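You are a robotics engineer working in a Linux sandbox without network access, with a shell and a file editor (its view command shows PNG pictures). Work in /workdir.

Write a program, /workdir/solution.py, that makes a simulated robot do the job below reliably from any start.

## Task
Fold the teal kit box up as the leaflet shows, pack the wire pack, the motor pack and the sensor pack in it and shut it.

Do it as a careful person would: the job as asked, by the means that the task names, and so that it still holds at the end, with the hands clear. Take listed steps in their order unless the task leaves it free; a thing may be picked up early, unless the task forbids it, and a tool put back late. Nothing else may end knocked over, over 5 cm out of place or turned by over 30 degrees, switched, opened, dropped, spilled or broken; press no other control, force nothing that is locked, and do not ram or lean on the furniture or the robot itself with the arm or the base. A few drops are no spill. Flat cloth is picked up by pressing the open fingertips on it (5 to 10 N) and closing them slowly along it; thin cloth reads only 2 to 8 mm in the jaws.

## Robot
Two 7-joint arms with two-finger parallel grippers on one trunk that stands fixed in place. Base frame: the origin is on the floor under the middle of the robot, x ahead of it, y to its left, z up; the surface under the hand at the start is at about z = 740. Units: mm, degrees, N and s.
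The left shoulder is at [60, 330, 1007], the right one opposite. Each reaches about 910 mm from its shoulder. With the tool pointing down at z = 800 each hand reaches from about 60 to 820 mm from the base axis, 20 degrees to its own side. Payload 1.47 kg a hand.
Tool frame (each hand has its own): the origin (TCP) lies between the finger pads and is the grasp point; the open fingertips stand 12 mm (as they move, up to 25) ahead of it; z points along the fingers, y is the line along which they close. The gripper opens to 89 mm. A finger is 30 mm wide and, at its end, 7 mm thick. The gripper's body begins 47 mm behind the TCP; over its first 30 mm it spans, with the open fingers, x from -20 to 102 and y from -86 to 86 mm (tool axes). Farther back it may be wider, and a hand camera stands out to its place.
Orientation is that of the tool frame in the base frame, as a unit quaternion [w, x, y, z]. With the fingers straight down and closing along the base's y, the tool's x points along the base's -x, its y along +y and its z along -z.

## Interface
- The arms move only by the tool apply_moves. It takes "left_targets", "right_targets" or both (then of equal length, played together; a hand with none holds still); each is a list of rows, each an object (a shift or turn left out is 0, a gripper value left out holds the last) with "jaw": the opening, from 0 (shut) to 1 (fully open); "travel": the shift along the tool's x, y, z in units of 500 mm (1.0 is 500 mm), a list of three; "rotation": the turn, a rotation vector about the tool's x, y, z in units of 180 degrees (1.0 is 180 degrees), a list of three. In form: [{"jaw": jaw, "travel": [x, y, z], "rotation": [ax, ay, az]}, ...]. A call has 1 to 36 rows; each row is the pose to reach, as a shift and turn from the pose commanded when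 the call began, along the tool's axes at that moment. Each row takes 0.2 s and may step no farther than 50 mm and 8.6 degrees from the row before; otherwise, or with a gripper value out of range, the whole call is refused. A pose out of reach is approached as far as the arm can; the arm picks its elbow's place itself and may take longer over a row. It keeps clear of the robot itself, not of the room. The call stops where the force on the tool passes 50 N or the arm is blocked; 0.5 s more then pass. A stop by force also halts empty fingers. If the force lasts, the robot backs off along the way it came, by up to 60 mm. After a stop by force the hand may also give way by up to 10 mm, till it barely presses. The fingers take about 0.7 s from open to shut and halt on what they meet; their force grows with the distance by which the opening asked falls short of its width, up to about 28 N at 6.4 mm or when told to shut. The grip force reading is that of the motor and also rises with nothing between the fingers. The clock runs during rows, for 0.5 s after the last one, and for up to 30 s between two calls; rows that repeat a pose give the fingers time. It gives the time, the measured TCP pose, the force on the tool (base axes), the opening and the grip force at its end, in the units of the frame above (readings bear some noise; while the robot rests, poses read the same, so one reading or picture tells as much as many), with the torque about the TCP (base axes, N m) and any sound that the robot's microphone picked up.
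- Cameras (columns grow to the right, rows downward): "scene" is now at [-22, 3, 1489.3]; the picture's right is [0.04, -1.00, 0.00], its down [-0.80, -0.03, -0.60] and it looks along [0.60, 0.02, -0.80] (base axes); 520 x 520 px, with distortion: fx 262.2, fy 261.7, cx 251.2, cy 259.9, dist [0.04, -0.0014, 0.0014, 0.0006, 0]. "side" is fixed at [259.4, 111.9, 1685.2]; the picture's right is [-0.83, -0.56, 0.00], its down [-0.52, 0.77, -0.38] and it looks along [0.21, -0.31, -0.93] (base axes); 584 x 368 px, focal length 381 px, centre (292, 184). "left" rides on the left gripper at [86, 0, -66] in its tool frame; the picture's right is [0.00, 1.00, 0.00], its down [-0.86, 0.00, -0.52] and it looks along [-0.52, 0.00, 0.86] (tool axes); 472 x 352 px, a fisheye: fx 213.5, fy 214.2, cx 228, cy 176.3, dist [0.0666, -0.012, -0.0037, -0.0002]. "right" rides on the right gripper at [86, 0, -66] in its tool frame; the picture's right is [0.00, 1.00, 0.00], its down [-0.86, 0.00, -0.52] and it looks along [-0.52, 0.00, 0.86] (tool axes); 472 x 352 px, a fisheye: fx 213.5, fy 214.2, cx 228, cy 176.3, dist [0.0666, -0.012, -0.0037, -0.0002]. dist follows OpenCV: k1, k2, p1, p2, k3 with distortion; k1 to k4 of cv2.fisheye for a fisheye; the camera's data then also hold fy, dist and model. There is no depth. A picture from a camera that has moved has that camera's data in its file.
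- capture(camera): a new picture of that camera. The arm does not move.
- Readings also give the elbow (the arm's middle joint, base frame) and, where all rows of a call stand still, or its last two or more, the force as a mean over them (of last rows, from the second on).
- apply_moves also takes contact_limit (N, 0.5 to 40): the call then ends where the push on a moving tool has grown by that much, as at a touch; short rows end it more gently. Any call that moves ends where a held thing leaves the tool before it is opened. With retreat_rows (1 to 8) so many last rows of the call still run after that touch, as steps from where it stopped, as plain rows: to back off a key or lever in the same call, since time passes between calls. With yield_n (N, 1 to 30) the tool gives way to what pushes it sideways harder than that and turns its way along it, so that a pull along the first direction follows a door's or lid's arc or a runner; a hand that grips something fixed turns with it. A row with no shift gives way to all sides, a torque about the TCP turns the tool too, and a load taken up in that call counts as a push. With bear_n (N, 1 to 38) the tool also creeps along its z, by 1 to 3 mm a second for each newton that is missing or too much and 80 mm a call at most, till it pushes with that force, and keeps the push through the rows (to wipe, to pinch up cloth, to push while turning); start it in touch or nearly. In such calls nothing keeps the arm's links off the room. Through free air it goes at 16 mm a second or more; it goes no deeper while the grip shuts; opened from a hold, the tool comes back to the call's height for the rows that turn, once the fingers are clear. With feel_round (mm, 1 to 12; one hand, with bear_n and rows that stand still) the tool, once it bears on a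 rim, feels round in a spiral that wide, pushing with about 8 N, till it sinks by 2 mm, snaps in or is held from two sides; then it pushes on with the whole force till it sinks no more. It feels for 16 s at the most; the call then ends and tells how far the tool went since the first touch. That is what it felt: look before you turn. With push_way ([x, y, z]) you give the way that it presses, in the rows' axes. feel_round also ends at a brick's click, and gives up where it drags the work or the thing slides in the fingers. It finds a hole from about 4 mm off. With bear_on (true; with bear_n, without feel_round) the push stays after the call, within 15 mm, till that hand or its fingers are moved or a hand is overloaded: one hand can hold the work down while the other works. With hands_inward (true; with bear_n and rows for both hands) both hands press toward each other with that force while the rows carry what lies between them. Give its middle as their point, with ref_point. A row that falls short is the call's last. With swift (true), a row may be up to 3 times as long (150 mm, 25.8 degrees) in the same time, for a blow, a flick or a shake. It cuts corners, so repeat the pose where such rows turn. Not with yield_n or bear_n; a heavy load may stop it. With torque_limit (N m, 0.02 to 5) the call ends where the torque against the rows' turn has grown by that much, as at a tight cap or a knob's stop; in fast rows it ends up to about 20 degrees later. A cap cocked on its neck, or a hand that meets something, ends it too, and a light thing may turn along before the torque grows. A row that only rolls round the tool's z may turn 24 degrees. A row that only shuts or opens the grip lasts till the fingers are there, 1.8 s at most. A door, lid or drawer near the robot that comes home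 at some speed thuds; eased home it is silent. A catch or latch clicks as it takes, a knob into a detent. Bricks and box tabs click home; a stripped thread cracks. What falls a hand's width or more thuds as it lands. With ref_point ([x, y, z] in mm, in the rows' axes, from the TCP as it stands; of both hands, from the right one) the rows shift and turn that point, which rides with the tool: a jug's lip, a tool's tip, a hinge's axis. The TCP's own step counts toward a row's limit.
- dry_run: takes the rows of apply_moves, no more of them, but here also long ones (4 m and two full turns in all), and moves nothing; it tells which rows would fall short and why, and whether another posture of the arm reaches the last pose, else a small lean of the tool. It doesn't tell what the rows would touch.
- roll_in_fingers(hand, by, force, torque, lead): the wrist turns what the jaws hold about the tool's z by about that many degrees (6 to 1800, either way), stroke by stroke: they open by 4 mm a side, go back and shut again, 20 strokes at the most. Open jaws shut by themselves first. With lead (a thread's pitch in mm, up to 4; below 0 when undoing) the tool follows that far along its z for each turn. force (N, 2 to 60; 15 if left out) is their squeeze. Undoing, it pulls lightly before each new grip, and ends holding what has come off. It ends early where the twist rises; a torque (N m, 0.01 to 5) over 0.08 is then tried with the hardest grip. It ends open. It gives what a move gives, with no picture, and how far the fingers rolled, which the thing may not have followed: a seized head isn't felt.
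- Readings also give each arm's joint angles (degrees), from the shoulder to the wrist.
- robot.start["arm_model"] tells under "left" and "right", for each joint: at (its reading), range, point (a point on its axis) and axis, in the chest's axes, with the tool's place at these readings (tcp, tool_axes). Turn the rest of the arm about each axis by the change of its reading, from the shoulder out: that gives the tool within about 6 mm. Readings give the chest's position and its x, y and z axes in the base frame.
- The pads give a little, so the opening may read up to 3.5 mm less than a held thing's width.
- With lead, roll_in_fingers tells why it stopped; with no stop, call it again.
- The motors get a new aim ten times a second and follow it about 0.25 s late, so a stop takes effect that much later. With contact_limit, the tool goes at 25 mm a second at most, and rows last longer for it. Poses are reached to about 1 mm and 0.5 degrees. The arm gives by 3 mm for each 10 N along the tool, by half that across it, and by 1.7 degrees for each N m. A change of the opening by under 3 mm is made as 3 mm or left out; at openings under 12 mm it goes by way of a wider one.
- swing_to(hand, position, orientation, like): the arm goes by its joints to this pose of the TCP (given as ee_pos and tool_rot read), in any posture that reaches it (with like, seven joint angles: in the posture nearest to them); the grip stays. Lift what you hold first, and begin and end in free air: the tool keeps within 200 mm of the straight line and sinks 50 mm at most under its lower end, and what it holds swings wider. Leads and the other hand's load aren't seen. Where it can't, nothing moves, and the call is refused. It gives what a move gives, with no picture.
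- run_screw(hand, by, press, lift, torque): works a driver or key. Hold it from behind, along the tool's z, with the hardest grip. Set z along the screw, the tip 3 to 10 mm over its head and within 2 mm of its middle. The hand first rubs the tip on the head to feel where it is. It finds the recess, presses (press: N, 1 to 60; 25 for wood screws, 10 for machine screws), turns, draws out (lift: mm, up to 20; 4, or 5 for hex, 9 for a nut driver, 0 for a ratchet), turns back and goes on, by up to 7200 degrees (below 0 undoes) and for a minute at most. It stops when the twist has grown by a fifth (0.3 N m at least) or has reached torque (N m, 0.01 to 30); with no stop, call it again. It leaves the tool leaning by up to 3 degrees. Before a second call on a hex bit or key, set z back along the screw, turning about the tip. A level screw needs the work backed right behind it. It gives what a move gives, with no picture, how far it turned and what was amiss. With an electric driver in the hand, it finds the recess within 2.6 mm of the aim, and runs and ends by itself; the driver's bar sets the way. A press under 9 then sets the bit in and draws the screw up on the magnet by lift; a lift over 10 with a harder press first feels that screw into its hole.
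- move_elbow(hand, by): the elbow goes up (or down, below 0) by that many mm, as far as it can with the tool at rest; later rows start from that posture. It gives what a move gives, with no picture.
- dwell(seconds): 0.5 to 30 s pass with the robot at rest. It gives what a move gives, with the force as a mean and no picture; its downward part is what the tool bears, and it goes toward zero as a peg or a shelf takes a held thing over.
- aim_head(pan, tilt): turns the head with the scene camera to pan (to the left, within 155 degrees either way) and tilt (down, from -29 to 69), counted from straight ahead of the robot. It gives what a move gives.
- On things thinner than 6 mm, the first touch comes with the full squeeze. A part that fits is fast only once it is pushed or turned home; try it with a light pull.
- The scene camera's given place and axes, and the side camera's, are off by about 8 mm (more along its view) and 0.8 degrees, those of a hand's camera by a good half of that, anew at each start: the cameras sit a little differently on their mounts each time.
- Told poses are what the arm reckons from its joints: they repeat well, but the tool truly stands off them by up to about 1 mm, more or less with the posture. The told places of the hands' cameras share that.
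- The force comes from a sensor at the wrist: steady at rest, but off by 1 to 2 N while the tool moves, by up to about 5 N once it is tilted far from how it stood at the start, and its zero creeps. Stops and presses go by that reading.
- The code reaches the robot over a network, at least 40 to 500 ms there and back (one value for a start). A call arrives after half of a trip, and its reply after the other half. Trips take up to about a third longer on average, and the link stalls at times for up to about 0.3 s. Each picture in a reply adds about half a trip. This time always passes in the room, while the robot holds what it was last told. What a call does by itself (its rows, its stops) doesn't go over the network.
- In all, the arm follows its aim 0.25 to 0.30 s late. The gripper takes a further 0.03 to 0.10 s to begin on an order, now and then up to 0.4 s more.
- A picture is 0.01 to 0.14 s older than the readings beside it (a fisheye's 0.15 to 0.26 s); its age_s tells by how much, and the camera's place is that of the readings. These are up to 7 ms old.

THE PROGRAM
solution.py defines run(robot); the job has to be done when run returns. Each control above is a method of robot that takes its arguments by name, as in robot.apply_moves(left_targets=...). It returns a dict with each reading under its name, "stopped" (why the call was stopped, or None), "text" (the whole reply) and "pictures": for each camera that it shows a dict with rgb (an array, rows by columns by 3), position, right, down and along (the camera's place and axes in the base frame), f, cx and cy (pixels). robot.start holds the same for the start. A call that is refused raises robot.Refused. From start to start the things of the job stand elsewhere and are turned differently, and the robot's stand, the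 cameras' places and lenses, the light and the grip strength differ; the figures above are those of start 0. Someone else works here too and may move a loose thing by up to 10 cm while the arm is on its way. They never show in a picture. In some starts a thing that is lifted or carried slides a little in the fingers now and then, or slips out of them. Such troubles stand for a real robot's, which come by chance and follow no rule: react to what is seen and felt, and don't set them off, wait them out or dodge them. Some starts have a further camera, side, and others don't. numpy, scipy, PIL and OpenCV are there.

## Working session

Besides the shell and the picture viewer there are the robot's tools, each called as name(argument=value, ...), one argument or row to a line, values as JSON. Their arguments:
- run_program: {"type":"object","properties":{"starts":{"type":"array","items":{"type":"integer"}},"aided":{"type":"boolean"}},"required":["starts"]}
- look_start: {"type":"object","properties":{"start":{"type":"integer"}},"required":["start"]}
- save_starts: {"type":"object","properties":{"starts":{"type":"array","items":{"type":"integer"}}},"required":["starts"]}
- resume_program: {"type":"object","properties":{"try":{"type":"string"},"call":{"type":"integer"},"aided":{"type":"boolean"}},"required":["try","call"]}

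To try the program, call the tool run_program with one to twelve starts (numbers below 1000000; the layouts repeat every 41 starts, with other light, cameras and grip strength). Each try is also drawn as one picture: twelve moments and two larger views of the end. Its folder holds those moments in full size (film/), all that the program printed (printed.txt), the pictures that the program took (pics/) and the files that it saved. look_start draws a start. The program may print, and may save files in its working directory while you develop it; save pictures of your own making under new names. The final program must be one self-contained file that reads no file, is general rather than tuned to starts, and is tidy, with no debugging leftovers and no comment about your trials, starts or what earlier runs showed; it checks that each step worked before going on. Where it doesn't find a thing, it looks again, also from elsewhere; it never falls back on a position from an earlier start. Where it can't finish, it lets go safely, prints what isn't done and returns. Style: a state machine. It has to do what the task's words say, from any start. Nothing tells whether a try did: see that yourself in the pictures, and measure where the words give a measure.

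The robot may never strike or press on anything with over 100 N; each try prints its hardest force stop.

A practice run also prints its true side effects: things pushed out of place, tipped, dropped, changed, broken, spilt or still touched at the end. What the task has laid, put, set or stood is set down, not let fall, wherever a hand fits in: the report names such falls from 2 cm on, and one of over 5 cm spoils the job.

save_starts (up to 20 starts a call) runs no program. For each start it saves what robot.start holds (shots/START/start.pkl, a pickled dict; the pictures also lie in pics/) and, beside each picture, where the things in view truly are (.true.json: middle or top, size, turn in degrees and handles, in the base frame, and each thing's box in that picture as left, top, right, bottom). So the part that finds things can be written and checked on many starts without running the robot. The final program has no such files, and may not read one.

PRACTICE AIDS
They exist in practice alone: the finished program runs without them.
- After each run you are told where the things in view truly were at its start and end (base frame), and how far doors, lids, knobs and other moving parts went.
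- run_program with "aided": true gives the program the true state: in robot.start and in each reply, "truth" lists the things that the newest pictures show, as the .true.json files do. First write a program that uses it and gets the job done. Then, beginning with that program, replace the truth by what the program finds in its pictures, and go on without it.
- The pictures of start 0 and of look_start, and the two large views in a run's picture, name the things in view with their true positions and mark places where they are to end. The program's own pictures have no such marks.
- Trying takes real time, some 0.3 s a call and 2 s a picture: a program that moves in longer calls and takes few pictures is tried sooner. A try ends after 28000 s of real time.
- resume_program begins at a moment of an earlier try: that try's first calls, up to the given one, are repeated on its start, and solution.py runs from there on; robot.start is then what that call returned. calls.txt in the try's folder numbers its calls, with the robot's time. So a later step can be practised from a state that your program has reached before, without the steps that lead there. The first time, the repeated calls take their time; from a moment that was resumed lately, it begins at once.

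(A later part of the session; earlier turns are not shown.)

```bash
cd /workdir && sed -n 1,330p src/f_job.py
```

```text
# ---------------------------------------------------------------- the job

class Job:
    """The states of the job. Each does one step, looks at what came of it and names the state to follow."""

    def __init__(self, robot):
        self.robot, self.arms = robot, Arms(robot)
        self.fixes = {name: np.zeros(6) for name in ("scene", *HANDS)}
        self.box, self.table = Box(Frame(400, 0, 740, 0)), None
        self.packs, self.packed = {}, {}
        self.bends, self.unsure, self.scene, self.retry = {}, [], None, None

    # ------------------------------------------------------------ looking

    def view(self, name):
        picture = self.robot.capture(camera=name)["pictures"][name]
        return View(name, picture, self.fixes, self.arms.pose(name) if name in HANDS else None)

    def lookout(self, hand):
        """The hand's camera over the middle line of the box, at the hand's own end of it, looking inwards."""
        side, yaw = HANDS[hand], wrap(2 * self.box.frame.yaw) / 2
        eye = Frame(*self.box.frame.world((0, -40, 0)), yaw).world((0, 225 * side, 0))
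        height = 240 if side < 0 and Lid.rise(self.box) > 10 else 180
        pose = Frame(*eye, np.clip(yaw + 90 * side, -90, 90)).pose((-100, 0, height), leaning(EX, 10), EX, 20)
        return pose.shifted(self.arms.into_reach(hand, pose.p))

    def expect(self, angles):
        """Notes how creases should stand after the work that is begun; the next look measures them."""
        self.box = self.box.folded(angles)
        self.unsure = [name for name in PANELS if name in angles or name in self.unsure]

    def look(self):
        """Measures the box and the creases that were worked on; returns the loose packs that show."""
        self.arms.travel({hand: self.lookout(hand) for hand in HANDS})
        views = [self.view(hand) for hand in HANDS]
        box = fit_box(views, self.box)
        if "lid" in self.unsure:
            box = scan_lid(views, box, self.table)
        else:
            for name in self.unsure:
                box = scan_crease(views, box, name)
        box = fit_box(views, box, self.unsure, reaches=(4, 3, 2))
        need(agreement(views, box) > 0.5, "the box isn't where it was")
        self.box, self.unsure = box, []
        return self.spot_packs(views)

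    def glance(self, hand):
        """Makes sure from where the hand is that the box has stayed put."""
        views = [self.view(hand)]
        box = fit_box(views, self.box, reaches=(6, 3, 2), slack=(3, 3, 1))
        need(agreement(views, box) > 0.4 and norm(box.frame.o - self.box.frame.o) < 8, "the box has moved")
        self.box = box

    def overview(self):
        """The table as the head sees it, with the hands drawn aside."""
        z = self.box.frame.o[2]
        self.arms.travel({hand: Frame(400, 260 * side, z, 0).pose((0, 0, 330), DOWN, EX, 40)
                          for hand, side in HANDS.items()})
        return self.view("scene")

    def spot_packs(self, views):
        """Notes where the loose packs are, by the view that shows each best; returns those that were seen."""
        seen = {}
        for name in PACKS:
            if name not in self.packed:
                near, radius = (self.packs[name].o, 150) if name in self.packs else (self.box.frame.o, 600)
                sightings = [s for view in views if (s := find_pack(view, name, near, radius)) and s[1] < 9]
                if sightings:
                    seen[name] = min(sightings, key=lambda s: s[1])[0]
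        self.packs.update(seen)
        return seen

    # ------------------------------------------------------------ moving things

    def easiest(self, choices):
        """Of pairs of a hand and its poses, the one that is easiest to reach."""
        def effort(choice):
            hand, poses = choice
            headings = np.unwrap([heading(q.R[:, 0]) for q in poses], period=360)
            return (max(self.arms.strain(hand, q.p, h) for q, h in zip(poses, headings))
                    + 0.03 * np.abs(headings).max() + 0.01 * norm(poses[0].p - self.arms.shoulders[hand]))
        return min(choices, key=effort)

    def route(self, goal):
        """The box's way to the goal, drawn back from the leaflet where it turns."""
        now, pivot = self.box.frame, vec(0, -50, 0)
        change, frames = wrap(goal.yaw - now.yaw), []
        for t in np.linspace(0, 1, 5 + int(abs(change) / 7)):
            yaw = now.yaw + change * t
            o = now.world(pivot) * (1 - t) + goal.world(pivot) * t - turn(UP, yaw) @ pivot
            corners = np.concatenate(Box(Frame(*o, yaw), self.box.angles).outlines())
            back = max(0, 8 - self.table.headroom(corners).min()) if 0 < t < 1 else 0
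            frames.append(Frame(*o - self.table.frame.way(EX) * back, yaw))
        return frames

    def settle(self, station):
        """Slides the box to where the hands can work on it, and puts aside the packs that are in the way."""
        for _ in range(10):
            goal = station.best(self.table, self.arms, self.box.frame)
            route = self.route(goal)
            needed = [goal.world(station.room)] + [o for f in route for o in Box(f, self.box.angles).outlines()]
            free = self.table.chart.clearance(self.table.chart.paint(needed))
            blocking = [name for name, frame in self.packs.items()
                        if self.table.chart.read(free, pack_rim(name, frame)).min() < 8]
            if blocking:
                self.put_aside(blocking, free)
            elif goal is self.box.frame:
                return
            else:
                self.slide(route)
            self.look()
        raise Setback("the box can't be brought to its place")

    def slide(self, route):
        """Slides the box by a standing side wall; while there is none, drags it under the fingertips."""
        walls = [sx for side, sx in SIDES.items() if self.box.angles[f"{side} side"] > 70]
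        if walls:
            hand, poses = self.easiest([(hand, [f.pose((87.5 * sx, 0, 30), DOWN, EY * way, CARD) for f in route])
                                        for hand in HANDS for sx in walls for way in (1, -1)])
            self.arms.travel({hand: poses[0].opened(30).shifted(UP * 70), other(hand): self.aside(other(hand))})
            self.glance(hand)
            need(not self.arms.bumps(hand, poses[0].opened(30)), "a finger landed on the wall")
            self.arms.move(hand, poses[0].opened(0), rest=3)
            need(1 < self.arms.pose(hand).opening < 6, "the grip on the wall failed")
            self.box = Box(route[-1], self.box.angles)
            self.arms.move(hand, *[q.opened(0).shifted(UP * 0.5) for q in poses], poses[-1].opened(0), step=15, rest=1)
            self.arms.move(hand, poses[-1].opened(30), rest=2)
        else:
            spot = Frame(*route[0].o, 0).pose((0, 0, CARD), DOWN, EX, 0)
            hand, _ = self.easiest([(hand, [spot]) for hand in HANDS])
            self.arms.travel({hand: spot.shifted(UP * 70), other(hand): self.aside(other(hand))})
            self.arms.press(hand, spot, 14)
            way = route[-1].o - route[0].o
            stroke = unit(way) * min(1.5 * norm(way) + 4, 100)
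            self.box = Box(Frame(*route[0].o + stroke * 0.6, route[0].yaw), self.box.angles)
            self.arms.move(hand, self.arms.told[hand].shifted(stroke), step=4.5, bear_n=14)
        self.arms.lift_off(hand, 80)

    def aside(self, hand):
        return Frame(380, 440 * HANDS[hand] - 100, self.box.frame.o[2], 0).pose((0, 0, 260), DOWN, EX, 40)

    def room_around(self, name):
        """How far each place on the table is from the other packs and from the box's standing walls."""
        chart = self.table.chart
        others = [pack_rim(n, frame) for n, frame in self.packs.items() if n != name]
        others += [self.box.frame.world(rim) for rim in self.packed.values()]
        walls = [o for o in self.box.outlines() if o[:, 2].max() > chart.frame.o[2] + 8]
        return np.minimum(chart.clearance(chart.paint(others)), chart.clearance(chart.paint(walls)) - 5)

    def grips(self, name, choices):
        """The ways to grip the pack, by its ends or across, each with the room that the hand has there."""
        free = self.room_around(name)
        for lengthwise, way in product(choices, (1, -1)):
            span = PACKS[name][0 if lengthwise else 1]
            q = self.packs[name].pose((0, 0, GRIP_HEIGHT), DOWN, (EY if lengthwise else EX) * way, span)
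            fingers = q.tip + vec(*product((-15, 0, 15), (-span / 2 - 13, span / 2 + 13), [0])) @ q.R.T
            body = q.p + vec((112, -30, -55), (112, 30, -55), (0, -88, -70), (0, 88, -70)) @ q.R.T
            yield min(self.table.chart.read(free, fingers).min() - 1,
                      self.table.headroom(np.vstack([body, fingers])).min()), q

    def best_grip(self, name, choices):
        """The hand that suits best, the room for its grip, and that grip."""
        def drawback(choice):
            hand, room, q = choice
            yaw = heading(q.R[:, 0])
            return (500 * (room <= 0) + 3 * max(0, 15 - room) + self.arms.strain(hand, q.p, yaw)
                    + 0.05 * abs(yaw + 20 * HANDS[hand]))

        return min(((hand, *grip) for grip in self.grips(name, choices) for hand in HANDS), key=drawback)

    def pick(self, name, choices):
        """Takes the pack, found anew from close above it; returns the hand and its grip on the pack."""
        hand, room, grip = self.best_grip(name, choices)
        for _ in range(3):
            hover = grip.opened(min(OPEN, grip.opening + 24)).shifted(UP * 90)
            self.arms.travel({hand: hover, other(hand): self.aside(other(hand))})
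            seen = find_pack(self.view(hand), name, self.packs[name].o, 170)
            need(seen and seen[1] < 5, f"the {name} isn't where it was")
            self.packs[name], planned = seen[0], grip
            room, grip = min(self.grips(name, choices), key=lambda way: norm(planned.swivel(way[1])))
            if grip.near(planned, 20, 20):
                break
        need(room > 0, f"there is no room to grip the {name}")
        around = grip.opened(min(OPEN, grip.opening + 10 + 2 * min(room, 7)))
        self.arms.move(hand, around.shifted(UP * 70))
        need(not self.arms.bumps(hand, around), f"a finger landed on the {name}")
        self.arms.move(hand, grip.opened(grip.opening - 6), rest=4)
        need(self.holding(hand, grip), f"the grip on the {name} failed")
        return hand, grip

    def holding(self, hand, grip):
        return -4.5 < self.arms.pose(hand).opening - grip.opening < 3

    def set_down(self, name, hand, target, level):
        """Takes the held pack at that level over to the target pose and sets it down there by touch."""
        tight, here = target.opened(target.opening - 6), self.arms.told[hand]
        self.arms.move(hand, here.shifted(UP * (level - here.p[2])), step=20, carrying=True)
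        self.arms.travel({hand: tight.shifted(UP * (level - target.p[2]))}, carrying=True)
        need(self.holding(hand, target), f"the {name} slipped out")
        self.arms.bumps(hand, tight.shifted(DOWN * 4), step=8, carrying=True)
        landed = self.arms.pose(hand)
        need(self.holding(hand, target), f"the {name} slipped out")
        need(landed.p[2] < target.p[2] + 14, f"the {name} met something on its way down")
        self.arms.move(hand, landed.opened(target.opening + 8), rest=2)
        self.arms.lift_off(hand, 90)

    def carry(self, name, hand, grip, target):
        """Sets the held pack down at the target; where that fails, back where it came from."""
        level = grip.p[2] + 64
        try:
            self.set_down(name, hand, target, level)
        except Setback:
            if self.holding(hand, grip):
                self.set_down(name, hand, grip, level)
            raise

    def put_aside(self, names, free):
        """Moves the one of these packs that is easiest to grip to the nearest place that is out of the way."""
        choices = {name: (False, True) if PACKS[name][0] < 70 else (False,) for name in names}
        name = max(names, key=lambda n: self.best_grip(n, choices[n])[1])
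        hand, grip = self.pick(name, choices[name])
        points, (length, width, _) = self.table.chart.points, PACKS[name]
        reach = np.hypot(length, width) / 2
        margin = np.min([free - reach - 15, self.room_around(name) - reach - 28,
                         self.table.footing(points) - reach - 5, self.table.headroom(points) - reach - 55,
                         self.table.headroom(points + self.table.frame.way((125, 0, 85)))], 0)
        effort = (20 * np.maximum(0, -margin) + 5 * self.arms.strain(hand, points, 0)
                  + 0.2 * np.linalg.norm(points - self.packs[name].o, axis=-1))
        place = Frame(*points[np.unravel_index(effort.argmin(), effort.shape)], self.table.frame.yaw)
        self.carry(name, hand, grip, place.pose((0, 0, GRIP_HEIGHT), DOWN, EX, grip.opening))
        self.packs[name] = Frame(*place.o, place.yaw + (90 if grip.opening > width else 0))

    # ------------------------------------------------------------ folding

    def short_of(self, name, angle):
        """Whether a panel needs more folding; each time that it was bent again, a little less will do."""
        return self.box.angles[name] < angle - 1.5 * len(self.bends.get(name, [])[1:])

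    def fold_up(self, name, aim, holder, spot, camera, stage, wait=10):
        """Folds a panel up while the other hand holds the card down, further each time that it falls short."""
        worker, angle, bends = other(holder), self.box.angles[name], self.bends.setdefault(name, [])
        at, out, length = FOLDS[name]
        end = 12 + aim / 0.64
        if bends and angle > 40:
            end, wait = min(bends[-1] + (aim - angle) / 0.64, end + 5), 2 * wait
        self.arms.travel({holder: spot.shifted(UP * 80), worker: stage})
        self.arms.press(holder, spot, 38)
        self.arms.travel({worker: Crease(self.box.frame, at, out, camera, length).pad(length + 6, 100, 45, 6)})
        self.glance(worker)
        crease = Crease(self.box.frame, at, out, camera, length)
        self.expect({name: aim} | {child: self.box.angles[child] for child in PANELS if PANELS[child].parent == name})
        if angle < 28:
            crease.pry(self.arms, worker, 72)
        else:
            self.arms.move(worker, crease.pad(length + 6, 100, 0, 12))
        bends.append(end)
        crease.overbend(self.arms, worker, max(26, angle - 10), end, wait)
        self.arms.move(worker, stage.opened(0))
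        self.arms.lift_off(holder, 100)

    def fold_across(self, name, aim):
        """Folds a side or a wing with whichever hand reaches it better."""
        (x, y, _), (hold, lean), frame = FOLDS[name][0], HOLDS[name], self.box.frame
        worker = min(either_hand(name),
                     key=lambda way: self.arms.effort(way, frame.o, frame.yaw) + (way[0][0] == "left"))[0][0]
        camera = EY * HANDS[worker] * np.sign(cosd(frame.yaw))
        spot = frame.pose((hold, y, CARD + 7 * sind(lean)), leaning(-camera, lean), EX if lean else -camera, 0)
        stage = frame.pose(vec(np.sign(x) * 60, y, 130) + camera * 170, DOWN, camera, 45)
        self.fold_up(name, aim, other(worker), spot, camera, stage)

    def twist_ear(self, hand, side, end):
        """Straddles the ear with the fingers and swings it round its upright crease."""
        sx, sy, name = SIDES[side], ENDS[end], f"{side} {end} ear"
        start = self.box.angles[name] if self.box.angles[name] > 20 else 0

        def at(angle, z=36, opening=7):
            way = vec(-sx * sind(angle), sy * cosd(angle), 0)
            hinge = vec(sx * np.interp(angle, [90, 140], [87, 83]), 68 * sy, z)
            return self.box.frame.pose(hinge + way * 42, DOWN, -sx * way, opening)

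        self.arms.travel({hand: at(start - 12, 100, 60)})
        self.glance(hand)
        need(not self.arms.bumps(hand, at(start - 12, 36, 60)), f"a finger landed on the {name}")
        self.expect({name: 82, f"{side} side": 85})
        self.arms.move(hand, at(start, 36, 30), at(start), rest=2)
        self.arms.move(hand, *map(at, np.linspace(start, 152, 12)[1:]), step=15)
        self.arms.wait(2)
        self.arms.move(hand, at(130), at(110), at(85), at(78, 36, 20), at(78, 100, 20), step=20)

    def hold_floor(self):
        """The right hand holds the floor down, leaning clear of the left hand's work on the front."""
        spot = self.box.frame.pose((0, -40, CARD + 7 * sind(20)), leaning(-EY, 20), EX, 0)
        self.arms.travel({"right": spot.shifted(UP * 90), "left": self.box.frame.pose((0, 160, 130), DOWN, EX, 45)})
        self.arms.press("right", spot, 36)
        self.glance("left")

    def roll_over(self, crease):
        """Keeps the front wall upright with one finger while the other rolls the inner wall over and down."""
        def vee(inner, front, rho):
            r, z = crease.face(front, rho)
            dr = r - (51 * cosd(front) - 7 + 32 * cosd(inner) + 1.5 * sind(inner))
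            dz = 1.5 + 51 * sind(front) + 32 * sind(inner) - 1.5 * cosd(inner) - z
            return crease.pad(r, z, np.hypot(dr, dz), heading((dr, dz)))

        self.arms.move("left", crease.pad(62, 10, 85, 35), rest=1)
        self.arms.resync("left")
        self.arms.move("left", *[crease.pad(*crease.face(a, 42), 85, 35) for a in np.linspace(18, 94, 11)],
                       step=6, rest=2)
        for rows in (((165, 94, 42), (178, 93, 41)), ((188, 92, 38), (198, 92, 35)),
                     ((208, 91, 31), (218, 90, 27)), ((228, 90, 23), (240, 90, 19))):
            self.arms.move("left", *[vee(*row) for row in rows], step=8)

    def pinch_home(self, crease):
        """Squeezes the inner wall to the front wall, and again at each tab unless both are heard to click."""
        arms = self.arms

        def pinch(tilt, opening, depth=31):
            return crease.pad(1.5 - depth * sind(tilt), 53 - depth * cosd(tilt), opening, tilt)

        arms.heard = ""
        arms.move("left", pinch(-4, 34, 27), pinch(-13, 31, 29), step=5)
        for _ in range(5):
            arms.move("left", pinch(-13, 27), rest=1)
            for tilt, opening in ((-11, 23), (-9, 20), (-7, 17), (-5, 14), (-3, 11)):
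                arms.move("left", pinch(tilt, opening).opened(0), rest=1)
            if arms.pose("left").opening < 13:
                break
        arms.move("left", pinch(-8, 14).opened(0), rest=1)
        for x in (-40, 40):
            if arms.heard.count("click") < 2:
```

```bash
cd /workdir && sed -n 331,620p src/f_job.py
```

```text
                beside = pinch(-8, 14).shifted(crease.frame.way(EX * x))
                arms.move("left", pinch(-8, 26), beside.opened(26), step=12, rest=1)
                arms.move("left", beside.opened(0), rest=4)
        arms.move("left", crease.pad(21.5, 22, 50, 0), rest=2)

    def push_lid(self):
        """Pushes the lid up and over while the tray is held by its rim, and takes it between the fingers."""
        arms, low = self.arms, min(Lid.rise(self.box) - 6, 26)
        arms.travel({"left": Lid(self.box.frame).on_rim.shifted(UP * 40),
                     "right": self.box.frame.pose((0, -290, 180), leaning(-EY, 55), EX, 0)})
        self.glance("left")
        lid = Lid(self.box.frame)
        arms.press("left", lid.on_rim, 28)
        self.expect({"back wall": 48, "lid": 30})
        arms.move("right", lid.push(low, 0, 62, 165), lid.push(low + 2, 0, 62))
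        arms.move("right", *[lid.push(*row) for row in ((38, 3, 62), (50, 10, 58), (70, 12, 54), (90, 14, 54),
                                                        (90, 30, 54, 85), (90, 45, 54, 65))], step=12)
        arms.move("right", lid.clamp(46, 5), lid.clamp(48), step=8, rest=2)
        arms.lift_off("left", 12)
        arms.move("left", arms.told["left"].shifted(lid.frame.way((0, 90, 30))))
        arms.move("right", lid.clamp(56), lid.clamp(64), step=8, rest=1)

    def tuck_flap(self):
        """Bends the flap in with the left hand's fingertips while the right hand lowers it behind the front wall."""
        arms, frame, lid = self.arms, self.box.frame, Lid(self.box.frame)
        arms.travel({"left": frame.pose((0, 150, 130), leaning(EY, 40), EX, 0)})
        arms.move("left", lid.tuck(64, 60, 32, 40, 12))
        arms.move("left", *[lid.tuck(64, *row) for row in ((60, 32, 40), (75, 31, 38), (90, 30, 35), (102, 28, 30),
                                                           (112, 27, 25))], step=4, rest=1)
        for angle, flap, rho in ((68, 111, 25), (72, 109, 23), (77, 105, 20)):
            arms.play({"left": arms.path("left", [lid.tuck(angle, flap, rho, 25)], 4),
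                       "right": arms.path("right", [lid.clamp(angle)], 2)})
        arms.move("left", *[arms.told["left"].shifted(frame.way(d)) for d in ((0, 30, 10), (0, 90, 50))], step=15)

    # ------------------------------------------------------------ states

    def survey(self):
        z = self.box.frame.o[2]
        self.arms.travel({hand: q.shifted(UP * max(0, z + 340 - q.p[2])) for hand, q in self.arms.told.items()})
        for hand, side in HANDS.items():
            self.arms.swing(hand, Frame(400, 260 * side, z, 0).pose((0, 0, 330), DOWN, EX, self.arms.told[hand].opening))
        for pan, tilt in ((-10, 56), (-30, 50), (15, 60)):
            self.arms.take(self.robot.aim_head(pan=pan, tilt=tilt))
            self.scene = self.overview()
            box = fit_box([self.scene], search_box(self.scene, self.box, range(0, 360, 5)), reaches=(5, 3, 2))
            if agreement([self.scene], box) > 0.55:
                self.box = box
                return "calibrate"
        raise Setback("the flat box doesn't show")

    def calibrate(self):
        """Feels for the table's height, then finds how the cameras sit by looking at the blank from all round."""
        views, frame = [self.scene], self.box.frame
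        middle = Frame(*frame.world((0, -30, 0)), 0)
        toucher, _ = self.easiest([(hand, [middle.pose((0, 0, 0), DOWN, EX, 0)]) for hand in HANDS])
        for hand in (toucher, other(toucher)):
            for shift, yaw, height in ((0, 85, 130), (0, -85, 130), (0, 0, 200), (170, 0, 170)):
                place = middle.o + self.arms.into_reach(hand, middle.o) + EY * shift * HANDS[hand]
                place = Frame(*place + self.arms.into_reach(hand, place),
                              heading(place - self.arms.shoulders[hand]) / 2 + yaw)
                self.arms.travel({hand: place.pose((0, 0, height), DOWN, EX, OPEN),
                                  other(hand): self.aside(other(hand))})
                views.append(self.view(hand))
            if hand == toucher:
                self.arms.travel({hand: middle.pose((0, 0, 45), DOWN, EX, 0)})
                need(self.arms.bumps(hand, middle.pose((0, 0, -30), DOWN, EX, 0), step=4), "the table isn't felt")
                self.arms.lift_off(hand, 10)
                self.arms.press(hand, self.arms.told[hand].shifted(DOWN * 11), 15)
                frame = Frame(*frame.o[:2], self.arms.pose(hand).tip[2] - CARD, frame.yaw)
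                self.arms.lift_off(hand, 150)
        box = search_box(views[3], Box(frame), range(-4, 5, 2))
        box = fit_box(views[1:], box, calibrate=True, reaches=(12, 8, 5, 3))
        box = fit_box(views, box, calibrate=True, reaches=(8, 5, 3, 2, 2))
        need(all(agreement([view], box) > 0.5 for view in views), "the views of the blank disagree")
        self.box, self.table = box, Table(self.scene, box)
        self.spot_packs([self.scene])
        self.spot_packs(views[3::4] + views[4::4])
        return "fold_sides"

    def fold_sides(self):
        todo = [name for name in ("near side", "far side") if self.short_of(name, 82)]
        if not todo:
            return "turn_ears"
        frame = self.box.frame
        name = min(todo, key=lambda n: FIRST_SIDE[n].cost(self.table, self.arms, frame.o, frame.yaw))
        self.settle(WALLS if len(todo) == 1 else FIRST_SIDE[name])
        self.fold_across(name, 86.5)
        self.look()
        return "fold_sides"

    def turn_ears(self):
        for end, worker, spot in (("back", "right", (45, 128, CARD)), ("front", "left", (0, -190, CARD))):
            todo = [side for side in SIDES if self.box.angles[f"{side} {end} ear"] < 65]
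            if todo:
                self.settle(WALLS)
                spot = self.box.frame.pose(spot, DOWN, EX, 75)
                self.arms.travel({other(worker): spot.shifted(UP * 90), worker: self.lookout(worker)})
                self.arms.press(other(worker), spot, 25)
                for side in todo:
                    self.twist_ear(worker, side, end)
                self.arms.lift_off(other(worker), 100)
                self.look()
                return "turn_ears"
        return "roll_front"

    def roll_front(self):
        """Breaks the wall top's crease while the front lies flat, so that it will hook over the ears."""
        if self.box.angles["wall top"] > 60:
            return "lock_front"
        self.settle(WALLS)
        self.hold_floor()
        flat = self.box.angles["wall top"] < 28
        self.expect({"wall top": 83})
        if flat:
            Crease(self.box.frame, (0, 124.5, 0), EY, EX, 54).pry(self.arms, "left", 80, push=10, wait=2)
        Crease(self.box.frame, (0, 124.5, 2), EY, EX, 52).overbend(self.arms, "left", 24, 158, 6, (0, 0), 12)
        self.box = self.box.folded({"inner wall": 5})
        self.arms.lift_off("right", 100)
        self.look()
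        return "roll_front"

    def lock_front(self):
        """Raises the front wall and pinches the inner wall down over the ears until its tabs click in."""
        if self.box.angles["front wall"] > 80:
            return "pack"
        self.hold_floor()
        crease, before = Crease(self.box.frame, (0, 71.5, 0), EY, EX, 59), self.box.angles
        self.expect({"front wall": 30})
        if before["front wall"] < 20:
            need(crease.pry(self.arms, "left", 55, push=10, opening=85, tilt=20), "the front wall wasn't lifted")
        sprung = {name: before[name] for name in LOCKED} | {"front wall": 45, "inner wall": 45}
        self.expect(sprung)
        self.roll_over(crease)
        self.pinch_home(crease)
        self.arms.lift_off("left", 90)
        self.arms.lift_off("right", 100)
        self.box, self.unsure = self.box.folded(LOCKED), ["front wall"]
        self.look()
        if self.box.angles["front wall"] <= 80:
            self.expect(sprung)
            raise Setback("the inner wall's tabs didn't catch")
        return "pack"

    def pack(self):
        """Sets the packs side by side across the tray, sharing out the room that is left."""
        todo = [name for name in PACKS if name not in self.packed]
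        if not todo:
            return "fold_wings"
        name = todo[0]
        need(name in self.packs, f"the {name} doesn't show")
        if self.best_grip(name, [BY_ENDS[name]])[1] < 2:
            free = self.table.chart.clearance(self.table.chart.paint(self.box.outlines()))
            nearest = sorted(self.packs, key=lambda n: norm(self.packs[n].o - self.packs[name].o))
            self.put_aside(nearest[:2], free - 30)
            return "pack"
        taken = max((rim[:, 0].max() for rim in self.packed.values()), default=-80)
        gap = (80 - taken - sum(PACKS[n][1] for n in todo)) / (len(todo) + 1)
        berth = vec(max(-46, taken + gap + PACKS[name][1] / 2), 0, CARD)
        hand, grip = self.pick(name, [BY_ENDS[name]])
        camera = EX if BY_ENDS[name] else -EY * HANDS[hand]
        self.carry(name, hand, grip, self.box.frame.pose(berth + UP * GRIP_HEIGHT, DOWN, camera, grip.opening))
        self.packs[name] = Frame(*self.box.frame.world(berth), 0)
        need(name in self.look(), f"the {name} doesn't show in the box")
        rim = self.box.frame.local(pack_rim(name, self.packs[name]))
        need(rim[:, 0].max() < berth[0] + PACKS[name][1] / 2 + 9 and np.abs(rim[:, 1]).max() < 60
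             and rim[:, 0].min() > -81, f"the {name} lies out of its place")
        self.packed[name] = rim
        del self.packs[name]
        return "pack"

    def fold_wings(self):
        todo = [name for name in ("near wing", "far wing") if self.short_of(name, 85)]
        if not todo:
            return "fold_flap"
        self.settle(WINGS)
        self.fold_across(todo[0], 90)
        self.look()
        return "fold_wings"

    def fold_flap(self):
        if not self.short_of("flap", 50):
            return "raise_lid"
        self.settle(WINGS)
        frame = self.box.frame
        self.fold_up("flap", 64, "left", frame.pose((0, -145, CARD + 7 * sind(15)), leaning(EY, 15), EX, 0), EX,
                     frame.pose((0, -330, 130), DOWN, EX, 45), wait=5)
        self.look()
        return "fold_flap"

    def raise_lid(self):
        """Breaks the back wall's crease by lifting the lid at a wing, so that a hand gets under it."""
        self.settle(LID)
        arms, lid, rise = self.arms, Lid(self.box.frame), Lid.rise(self.box)
        if rise > 25:
            return "shut_lid"
        now, hold = (self.box.angles["back wall"], self.box.angles["lid"]), self.packed["sensor pack"][:, 0].mean()
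        arms.travel({"left": lid.on_pack(hold).shifted(UP * 80), "right": lid.wing(*now, 24, 50).shifted(UP * 50)})
        arms.press("left", lid.on_pack(hold), 20)
        self.glance("right")
        lid = Lid(self.box.frame)
        need(not arms.bumps("right", lid.wing(*now, 24, 50), lid.wing(*now, 24)), "a finger landed on the wing")
        arms.move("right", lid.wing(*now, 0), rest=3)
        need(1.5 < arms.pose("right").opening < 6, "the grip on the wing failed")
        self.expect({"back wall": 30, "lid": 0})
        arms.move("right", *[lid.wing(a, 0, 0) for a in np.linspace(rise + 5, 74, 8)], step=12)
        arms.wait(6)
        arms.move("right", *[lid.wing(a, 0, 0) for a in (63, 50, 38)], step=15)
        arms.move("right", lid.wing(38, 0, 24), rest=2)
        arms.move("right", lid.wing(38, 0, 24, 70))
        arms.lift_off("left", 90)
        self.look()
        return "raise_lid"

    def shut_lid(self):
        """Pushes the lid over, tucks the flap in and presses the lid home."""
        arms, around = self.arms, Lid(self.box.frame).clamp(72, 8)
        if self.box.angles["back wall"] + self.box.angles["lid"] < 160:
            self.push_lid()
            self.tuck_flap()
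        else:
            arms.travel({"right": around.shifted(UP * 80)})
            arms.move("right", around, step=12)
        lid = Lid(self.box.frame)
        self.expect(SHUT)
        arms.move("right", *map(lid.clamp, (82, 87, 92, 94)), step=2, rest=1)
        arms.wait(8)
        arms.move("right", lid.clamp(85, 8), step=5)
        arms.move("right", arms.told["right"].shifted(self.box.frame.way((0, -50, 100))))
        return "check"

    def check(self):
        """Gives the lid time to spring back, and sees that it doesn't."""
        self.arms.wait(10)
        self.look()
        return "done" if self.box.angles["back wall"] + self.box.angles["lid"] > 172 else "raise_lid"

    def recover(self):
        """Lets go and finds the box and the packs anew."""
        self.let_go()
        if self.table:
            scene = self.overview()
            if agreement([scene], self.box) < 0.45:
                self.box = fit_box([scene], search_box(scene, self.box, range(-45, 46, 5)), reaches=(5, 3, 2))
            self.packs = {}
            self.spot_packs([scene])
            self.look()
        return self.retry

    def let_go(self):
        """Opens a hand that grips something, and draws both hands back and up."""
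        for hand in HANDS:
            here = self.arms.pose(hand)
            if here.opening > max(1.5, self.arms.told[hand].opening + 1):
                self.arms.move(hand, here.opened(min(OPEN, here.opening + 15)), rest=3)
            rise = self.box.frame.o[2] + 150 - here.tip[2]
            if rise > 0:
                here = here.opened(self.arms.told[hand].opening)
                self.arms.move(hand, here.shifted(UP * 3), here.shifted(UP * rise - here.R[:, 2] * [60, 60, 0]), step=25)


STEPS = {"survey": "find the flat box", "calibrate": "measure it", "fold_sides": "fold up the sides",
         "turn_ears": "turn in the ears", "roll_front": "crease the front", "lock_front": "lock the front wall",
         "pack": "put the packs in", "fold_wings": "fold the lid's wings", "fold_flap": "fold the lid's flap",
         "raise_lid": "raise the back wall", "shut_lid": "shut the lid", "check": "see that it stays shut"}
RETRY_FROM = {"calibrate": "survey", "lock_front": "fold_sides", "shut_lid": "raise_lid"}
MOST_VISITS = 10


def run(robot):
    job, state, visits = Job(robot), "survey", Counter()
    while state != "done" and visits[state] < MOST_VISITS:
        visits[state] += 1
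        try:
            state = getattr(job, state)()
        except (Setback, robot.Refused) as trouble:
            print(f"Setback in {state}: {trouble}")
            if state != "recover":
                job.retry = RETRY_FROM.get(state, state)
            state = "recover"
    if state == "done":
        print("The box is folded, packed and shut.")
        return
    with suppress(Setback, robot.Refused):
        job.let_go()
    first = list(STEPS).index(job.retry if state == "recover" else state)
    print("Not done: " + ", ".join(list(STEPS.values())[first:]) + ".")
```

```bash
cd /workdir && cat src/z_debug.py build.py L2 T dev/ed.py; df -h /workdir; nproc; ls runs | tail -15
```

```text
# ================================================================ debug only
import pickle, time, traceback
DBG = {'calls': 0, 'truth': {}, 'job': None, 'n': 0}
def log(*a):
    with open('log.txt', 'a') as f: print(*a, file=f)
def fv(v): return '(' + ' '.join('%.0f' % x for x in v) + ')'
def fv1(v): return '(' + ' '.join('%.1f' % x for x in v) + ')'
SH = {n: ''.join(w[0] for w in n.split()).upper() for n in PANELS}; SH.update({'flap': 'FLAP', 'lid': 'LID', 'far wing': 'FWG', 'near wing': 'NWG'})
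def tname(n): return 'teal kit box ' + n.replace('near', 'right').replace('far', 'left').replace('wing', 'lid wing').replace('flap', 'lid flap')
def true_box():
    T = DBG['now']
    if 'teal kit box' not in T: return None
    b = T['teal kit box']; yaw = b['yaw'] - 180
    P = [(0, 0)]; Q = [b['centre'][:2]]
    for n, p in (('front wall', (0, 71.5)), ('back wall', (0, -71.5)), ('left side', (86.5, 0)), ('right side', (-86.5, 0))):
        t = T.get('teal kit box ' + n)
        if t: P.append(p); Q.append(t['pivot'][:2])
    P = np.array(P, float); Q = np.array(Q, float)
    if len(P) >= 3:
        a = P - P.mean(0); c = Q - Q.mean(0); y2 = np.degrees(np.arctan2((a[:, 0] * c[:, 1] - a[:, 1] * c[:, 0]).sum(), (a * c).sum()))
        yaw = yaw + np.clip(wrap(y2 - yaw), -0.5, 0.5)
    o = Q.mean(0) - turn(UP, yaw)[:2, :2] @ P.mean(0)
    return Frame(o[0], o[1], 740, yaw)
def tang(n):
    t = DBG['truth'].get(tname(n)); return None if t is None else t['now']
def err(frame):
    B = true_box()
    return '' if B is None else 'err%s' % fv1([*B.local(frame.o)[:2], wrap(frame.yaw - B.yaw)])
class Spy:
    def __init__(self, robot):
        self.r, self.start, self.Refused = robot, robot.start, robot.Refused; self.eat(robot.start)
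    def eat(self, d):
        if 'truth' in d:
            DBG['now'] = {t['name']: t for t in d['truth']}; DBG['truth'].update(DBG['now'])
        DBG.setdefault('now', {})
        if 'time' in d: DBG['t'] = d['time']
    def __getattr__(self, name):
        def call(**kw):
            try: d = getattr(self.r, name)(**kw)
            except self.Refused as e:
                log('   REFUSED', name, str(e)[:200]); raise
            DBG['calls'] += 1; self.eat(d)
            for l in d['text'].split('\n'):
                if any(w in l for w in ('heard', 'reach', 'stopped', 'slid')) and 'held thing' not in l and 'as much as' not in l: log('   ! #%d' % DBG['calls'], l[:190])
            if name == 'apply_moves' and DBG.get('trace'):
                J = DBG['job']; s = ''
                B = true_box() or J.box.frame
                for h in HANDS:
                    if h + '_targets' in kw:
                        w, x, y, z = d[h + '_tool_rot']; q = Pose(d[h + '_ee_pos'], Rotation.from_quat([x, y, z, w]).as_matrix(), d[h + '_opening'])
                        s += ' %s%s F%s o%.0f' % (h[0].upper(), fv(B.local(q.tip)), fv(np.array(d[h + '_wrist_force']) @ B.M), q.opening)
                tb = DBG['now'].get('teal kit box')
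                tl = '' if not tb else (' T%d' % tb['tilt'] if tb['tilt'] else '') + ' b' + fv([*J.box.frame.local(B.o)[:2], wrap(B.yaw - J.box.frame.yaw)])
                with open('trace.txt', 'a') as f: print('#%d %s%s |' % (DBG['calls'], DBG['state'], s) + tl, ' '.join('%s=%.0f' % (SH[n], DBG['now'][tname(n)]['now']) for n in PANELS if tname(n) in DBG['now'] and abs(DBG['now'][tname(n)]['now']) >= 1), file=f)
            return d
        return call
def wrapm(name, after):
    f = getattr(Job, name)
    def g(self, *a, **k):
        r = f(self, *a, **k); after(self, r, *a, **k); return r
    setattr(Job, name, g)
def a_view(J, v, name):
    DBG['unsure'] = list(J.unsure)
    DBG['n'] += 1; DBG['last'] = (DBG.get('last', []) + [v])[-2:]
    pickle.dump(dict(name=name, picture=v.picture, hand=v.hand and (v.hand.p, v.hand.R, v.hand.opening), fixes={k: x.copy() for k, x in J.fixes.items()}, truth=dict(DBG['truth']), now=DBG['now'],
                     box=(*J.box.frame.o, J.box.frame.yaw), angles=J.box.angles, state=DBG['state']), open('v%04d.pkl' % DBG['calls'], 'wb'))
def a_look(J, views, **k):
    scanned, creases = DBG.pop('unsure', []), []
    log('  look #%d' % DBG['calls'], fv([*J.box.frame.o[:2], J.box.frame.yaw]), err(J.box.frame), 'ag%.2f' % agreement(DBG['last'], J.box),
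        ' '.join('%s=%.0f/%s' % (SH[n], J.box.angles[n], tang(n)) for n in [*scanned, *creases]))
def a_glance(J, r, hand, *a, **k): log('  glance #%d' % DBG['calls'], err(J.box.frame), 'ag%.2f' % agreement(DBG['last'][-1:], J.box))
def a_pick(J, r, name, *a):
    t = DBG['truth'].get(name); f = J.packs[name]
    log('  pick #%d' % DBG['calls'], name, r[0], fv(f.o[:2]), t and 'err' + fv1([*(f.o[:2] - t['centre'][:2]), (f.yaw - t['yaw'] + 90) % 180 - 90]), 'o%.1f' % J.arms.pose(r[0]).opening)
def a_slide(J, r, route): log('  slide', fv([*route[0].o[:2], route[0].yaw]), '->', fv([*route[-1].o[:2], route[-1].yaw]), err(route[-1]))
def a_cal(J, r): log('  cal z%.1f' % J.box.frame.o[2], err(J.box.frame), 'table', fv([*J.table.frame.o[:2], J.table.frame.yaw]), fv(J.table.leaflet), list(J.packs).__len__())
for n_, f_ in (('view', a_view), ('look', a_look), ('glance', a_glance), ('pick', a_pick), ('slide', a_slide), ('calibrate', a_cal)): wrapm(n_, f_)
def F4(f): return (*map(float, f.o), float(f.yaw))
def dump(J):
    return dict(fixes={k: v.tolist() for k, v in J.fixes.items()}, box=F4(J.box.frame), angles={k: float(v) for k, v in J.box.angles.items()},
                table=J.table and (F4(J.table.frame), tuple(map(float, J.table.leaflet))), packs={k: F4(f) for k, f in J.packs.items()},
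                told={h: (q.p.tolist(), q.R.tolist(), float(q.opening)) for h, q in J.arms.told.items()},
                rest={k: v for k, v in J.__dict__.items() if isinstance(v, (list, int, float, str, dict)) and k not in ('fixes', 'packs', 'packed')}, packed={k: v.tolist() for k, v in J.packed.items()})
def restore(J, s):
    J.fixes.update({k: np.array(v) for k, v in s['fixes'].items()}); J.box = Box(Frame(*s['box']), s['angles'])
    if s['table']:
        J.table = Table.__new__(Table); J.table.frame = Frame(*s['table'][0]); J.table.leaflet = s['table'][1]; J.table.chart = Chart(J.table.frame, (-260, 560), (-1000, 260), 4.0)
    J.packs = {k: Frame(*f) for k, f in s['packs'].items()}; J.__dict__.update(s['rest']); J.packed = {k: np.array(v) for k, v in s.get('packed', {}).items()}
    J.arms.told = {h: Pose(p, np.array(R), o) for h, (p, R, o) in s['told'].items()}
class Halt(Exception): pass
STATES_ = [n for n in 'survey calibrate fold_sides turn_ears roll_front lock_front pack fold_wings fold_flap raise_lid shut_lid check recover'.split() + EXTRA if hasattr(Job, n)]
def wraps(name):
    f = getattr(Job, name)
    def g(self, *a):
        if RESUME and not DBG.get('resumed'):
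            DBG['resumed'] = 1; restore(self, RESUME['job']); DBG['calls'] = RESUME['calls']; return RESUME['state']
        if name in STOP: raise Halt()
        DBG['job'] = self; DBG['state'] = name
        with open('states.txt', 'a') as o: print(repr(dict(calls=DBG['calls'], state=name, job=dump(self))).replace('np.float64', ''), file=o)
        c = DBG['calls']; t = DBG['t']
        if name != DBG.get('prev'): log('%s #%d %.0fs' % (name, c, t))
        DBG['prev'] = name
        try: return f(self, *a)
        except Setback as e:
            log('  SETBACK #%d' % DBG['calls'], str(e)[:150]); raise
    setattr(Job, name, g)
for n_ in STATES_: wraps(n_)
real_run = run
def run(robot):
    DBG['trace'] = True
    t0 = time.process_time()
    try: real_run(Spy(robot))
    except Halt: pass
    except Exception:
        log(traceback.format_exc()[-900:])
    log('END %.0fs cpu %.0fs' % (DBG['t'], time.process_time() - t0), ' '.join('%s=%s' % (SH[n], tang(n)) for n in PANELS if tang(n)).replace('.0', ''))
#!/usr/bin/env python3
"""build.py [final] [stop=a,b] [resume=runs/0NN_startS:call] [patch=file]"""
import sys,glob
A=dict(a.split('=',1) if '=' in a else (a,'') for a in sys.argv[1:])
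parts=sorted(glob.glob('/workdir/src/[a-h]_*.py'))
s='\n\n\n'.join(open(p).read().strip('\n') for p in parts)+'\n'
if 'final' not in A:
    res=None
    if 'resume' in A:
        d,c=A['resume'].split(':')
        res=[x for x in map(eval,open('/workdir/'+d+'/states.txt')) if x['calls']==int(c)][-1]
        if 'state' in A: res['state']=A['state']
    if 'patch' in A: s+='\n'+open(A['patch']).read()
    s+='\nRESUME=%r\nSTOP=%r\nEXTRA=%r\n'%(res,A.get('stop','').split(','),[])+open('/workdir/src/z_debug.py').read()
open('/workdir/solution.py','w').write(s); compile(s,'s','exec'); print(len(s.split('\n')),'lines')
#!/usr/bin/env python3
"""terse log: only what's amiss"""
import sys,glob,re,os
n=sys.argv[1] if len(sys.argv)>1 else sorted(os.listdir('/workdir/runs'))[-1][:3]
for d in sorted(glob.glob('/workdir/runs/%s_*'%n)):
    if len(sys.argv)>2 and d.split('start')[-1] not in sys.argv[2:]: continue
    o='== '+d.split('/')[-1]+': '; last=''
    for l in open(d+'/log.txt'):
        l=l.rstrip()
        if re.match(r'[a-z_]+ #',l): o+=' '+l.split()[0][-7:]+l.split()[1]; continue
        e=re.search(r'err\(([^)]*)\)',l); e=[abs(float(x)) for x in e[1].split()] if e else [0,0,0]
        big=max(e[:2])>2.5 or e[2]>1.3
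        ag=re.search(r'ag([\d.]+)',l); ag=float(ag[1]) if ag else 1
        if l.startswith('  look'):
            P=re.findall(r'([A-Z]+)=(-?\d+)/(\S+)',l)
            bad=['%s=%s/%s'%p for p in P if p[2]!='None' and abs(float(p[1])-float(p[2]))>(9 if p[0].endswith('E') else 4)]
            if big or ag<0.62 or bad: o+='\n  '+l[2:l.index('ag')+7]+' '.join(bad)+'\n'
            elif P: o+=' ['+' '.join('%s=%s'%(p[0],p[1]) for p in P if not p[0].endswith('E') or abs(int(p[1]))>12 and abs(int(p[1])-82)>7)+']'
        elif l.startswith('  glance'):
            if big or ag<0.5: o+='\n'+l+'\n'
        elif l.startswith('  pick'): o+=' pick:'+l.split()[2][0]+l.split()[4][0].upper()+(l[l.index('('):] if big else '')
        elif l.startswith('  slide'): o+=' slide'+l.split('->')[1].split('err')[0].rstrip()
        elif l.startswith('  cal'): o+=' '+l[6:l.index('table')]
        elif 'heard' in l: o+=' <'+l.split('heard: ')[-1][:40]+'>'
        elif l.startswith('   !'):
            m=re.sub(r'out of reach, approached as far as the arm can: row \d+ \(|the commanded pose.*|\(the readings.*?\)|\.0| hand|the ','',l[5:])
            if re.sub(r'[\d]+','',m)!=last: o+='\n  !'+m[:110]+'\n'
            last=re.sub(r'[\d]+','',m)
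        else: o+='\n'+l[:(400 if l.startswith('END') else 110)]+'\n'
    print(re.sub(r'\n+','\n',o).rstrip())
#!/bin/bash
# T run_start from to [regex of angles to keep]
awk -v a=$2 -v b=$3 '{n=substr($1,2)+0; if(n>=a&&n<=b) print}' /workdir/runs/$1/trace.txt | python3 -c "
import sys,re
for l in sys.stdin:
    h,t=l.rstrip().split('|'); w=h.split(); keep=re.findall(r'\b((?:${4:-XX})=\S+)',t); b=re.search(r'(T\d+ )?b\([^)]*\)',t)
    print((w[0]+' '+' '.join(w[2:])+' '+(b[0] if b and '$5' else '')+' '+' '.join(keep)).replace('-0 ','0 ').replace('-0)','0)'))"
def sub(path, old, new, count=1):
    s=open(path).read()
    assert s.count(old)>=1, (path, old[:60])
    assert count!=1 or s.count(old)==1, (path, 'many', old[:60])
    open(path,'w').write(s.replace(old,new))
def between(path, a, b, new):
    s=open(path).read(); i=s.index(a); j=s.index(b,i) if b else len(s)
    open(path,'w').write(s[:i]+new+s[j:])
A,B,C,D,E,J,Z=['/workdir/src/'+f for f in 'a_base.py b_model.py c_sight.py d_room.py e_arms.py f_job.py z_debug.py'.split()]
Filesystem      Size  Used Avail Use% Mounted on
/dev/vda        252G  3.1G   79G   4% /
2
039_start21
039_start22
039_start27
040_start22
041_start22
042_start1
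042_start13
042_start16
042_start19
042_start2
042_start21
042_start27
042_start32
042_start34
042_start36
```

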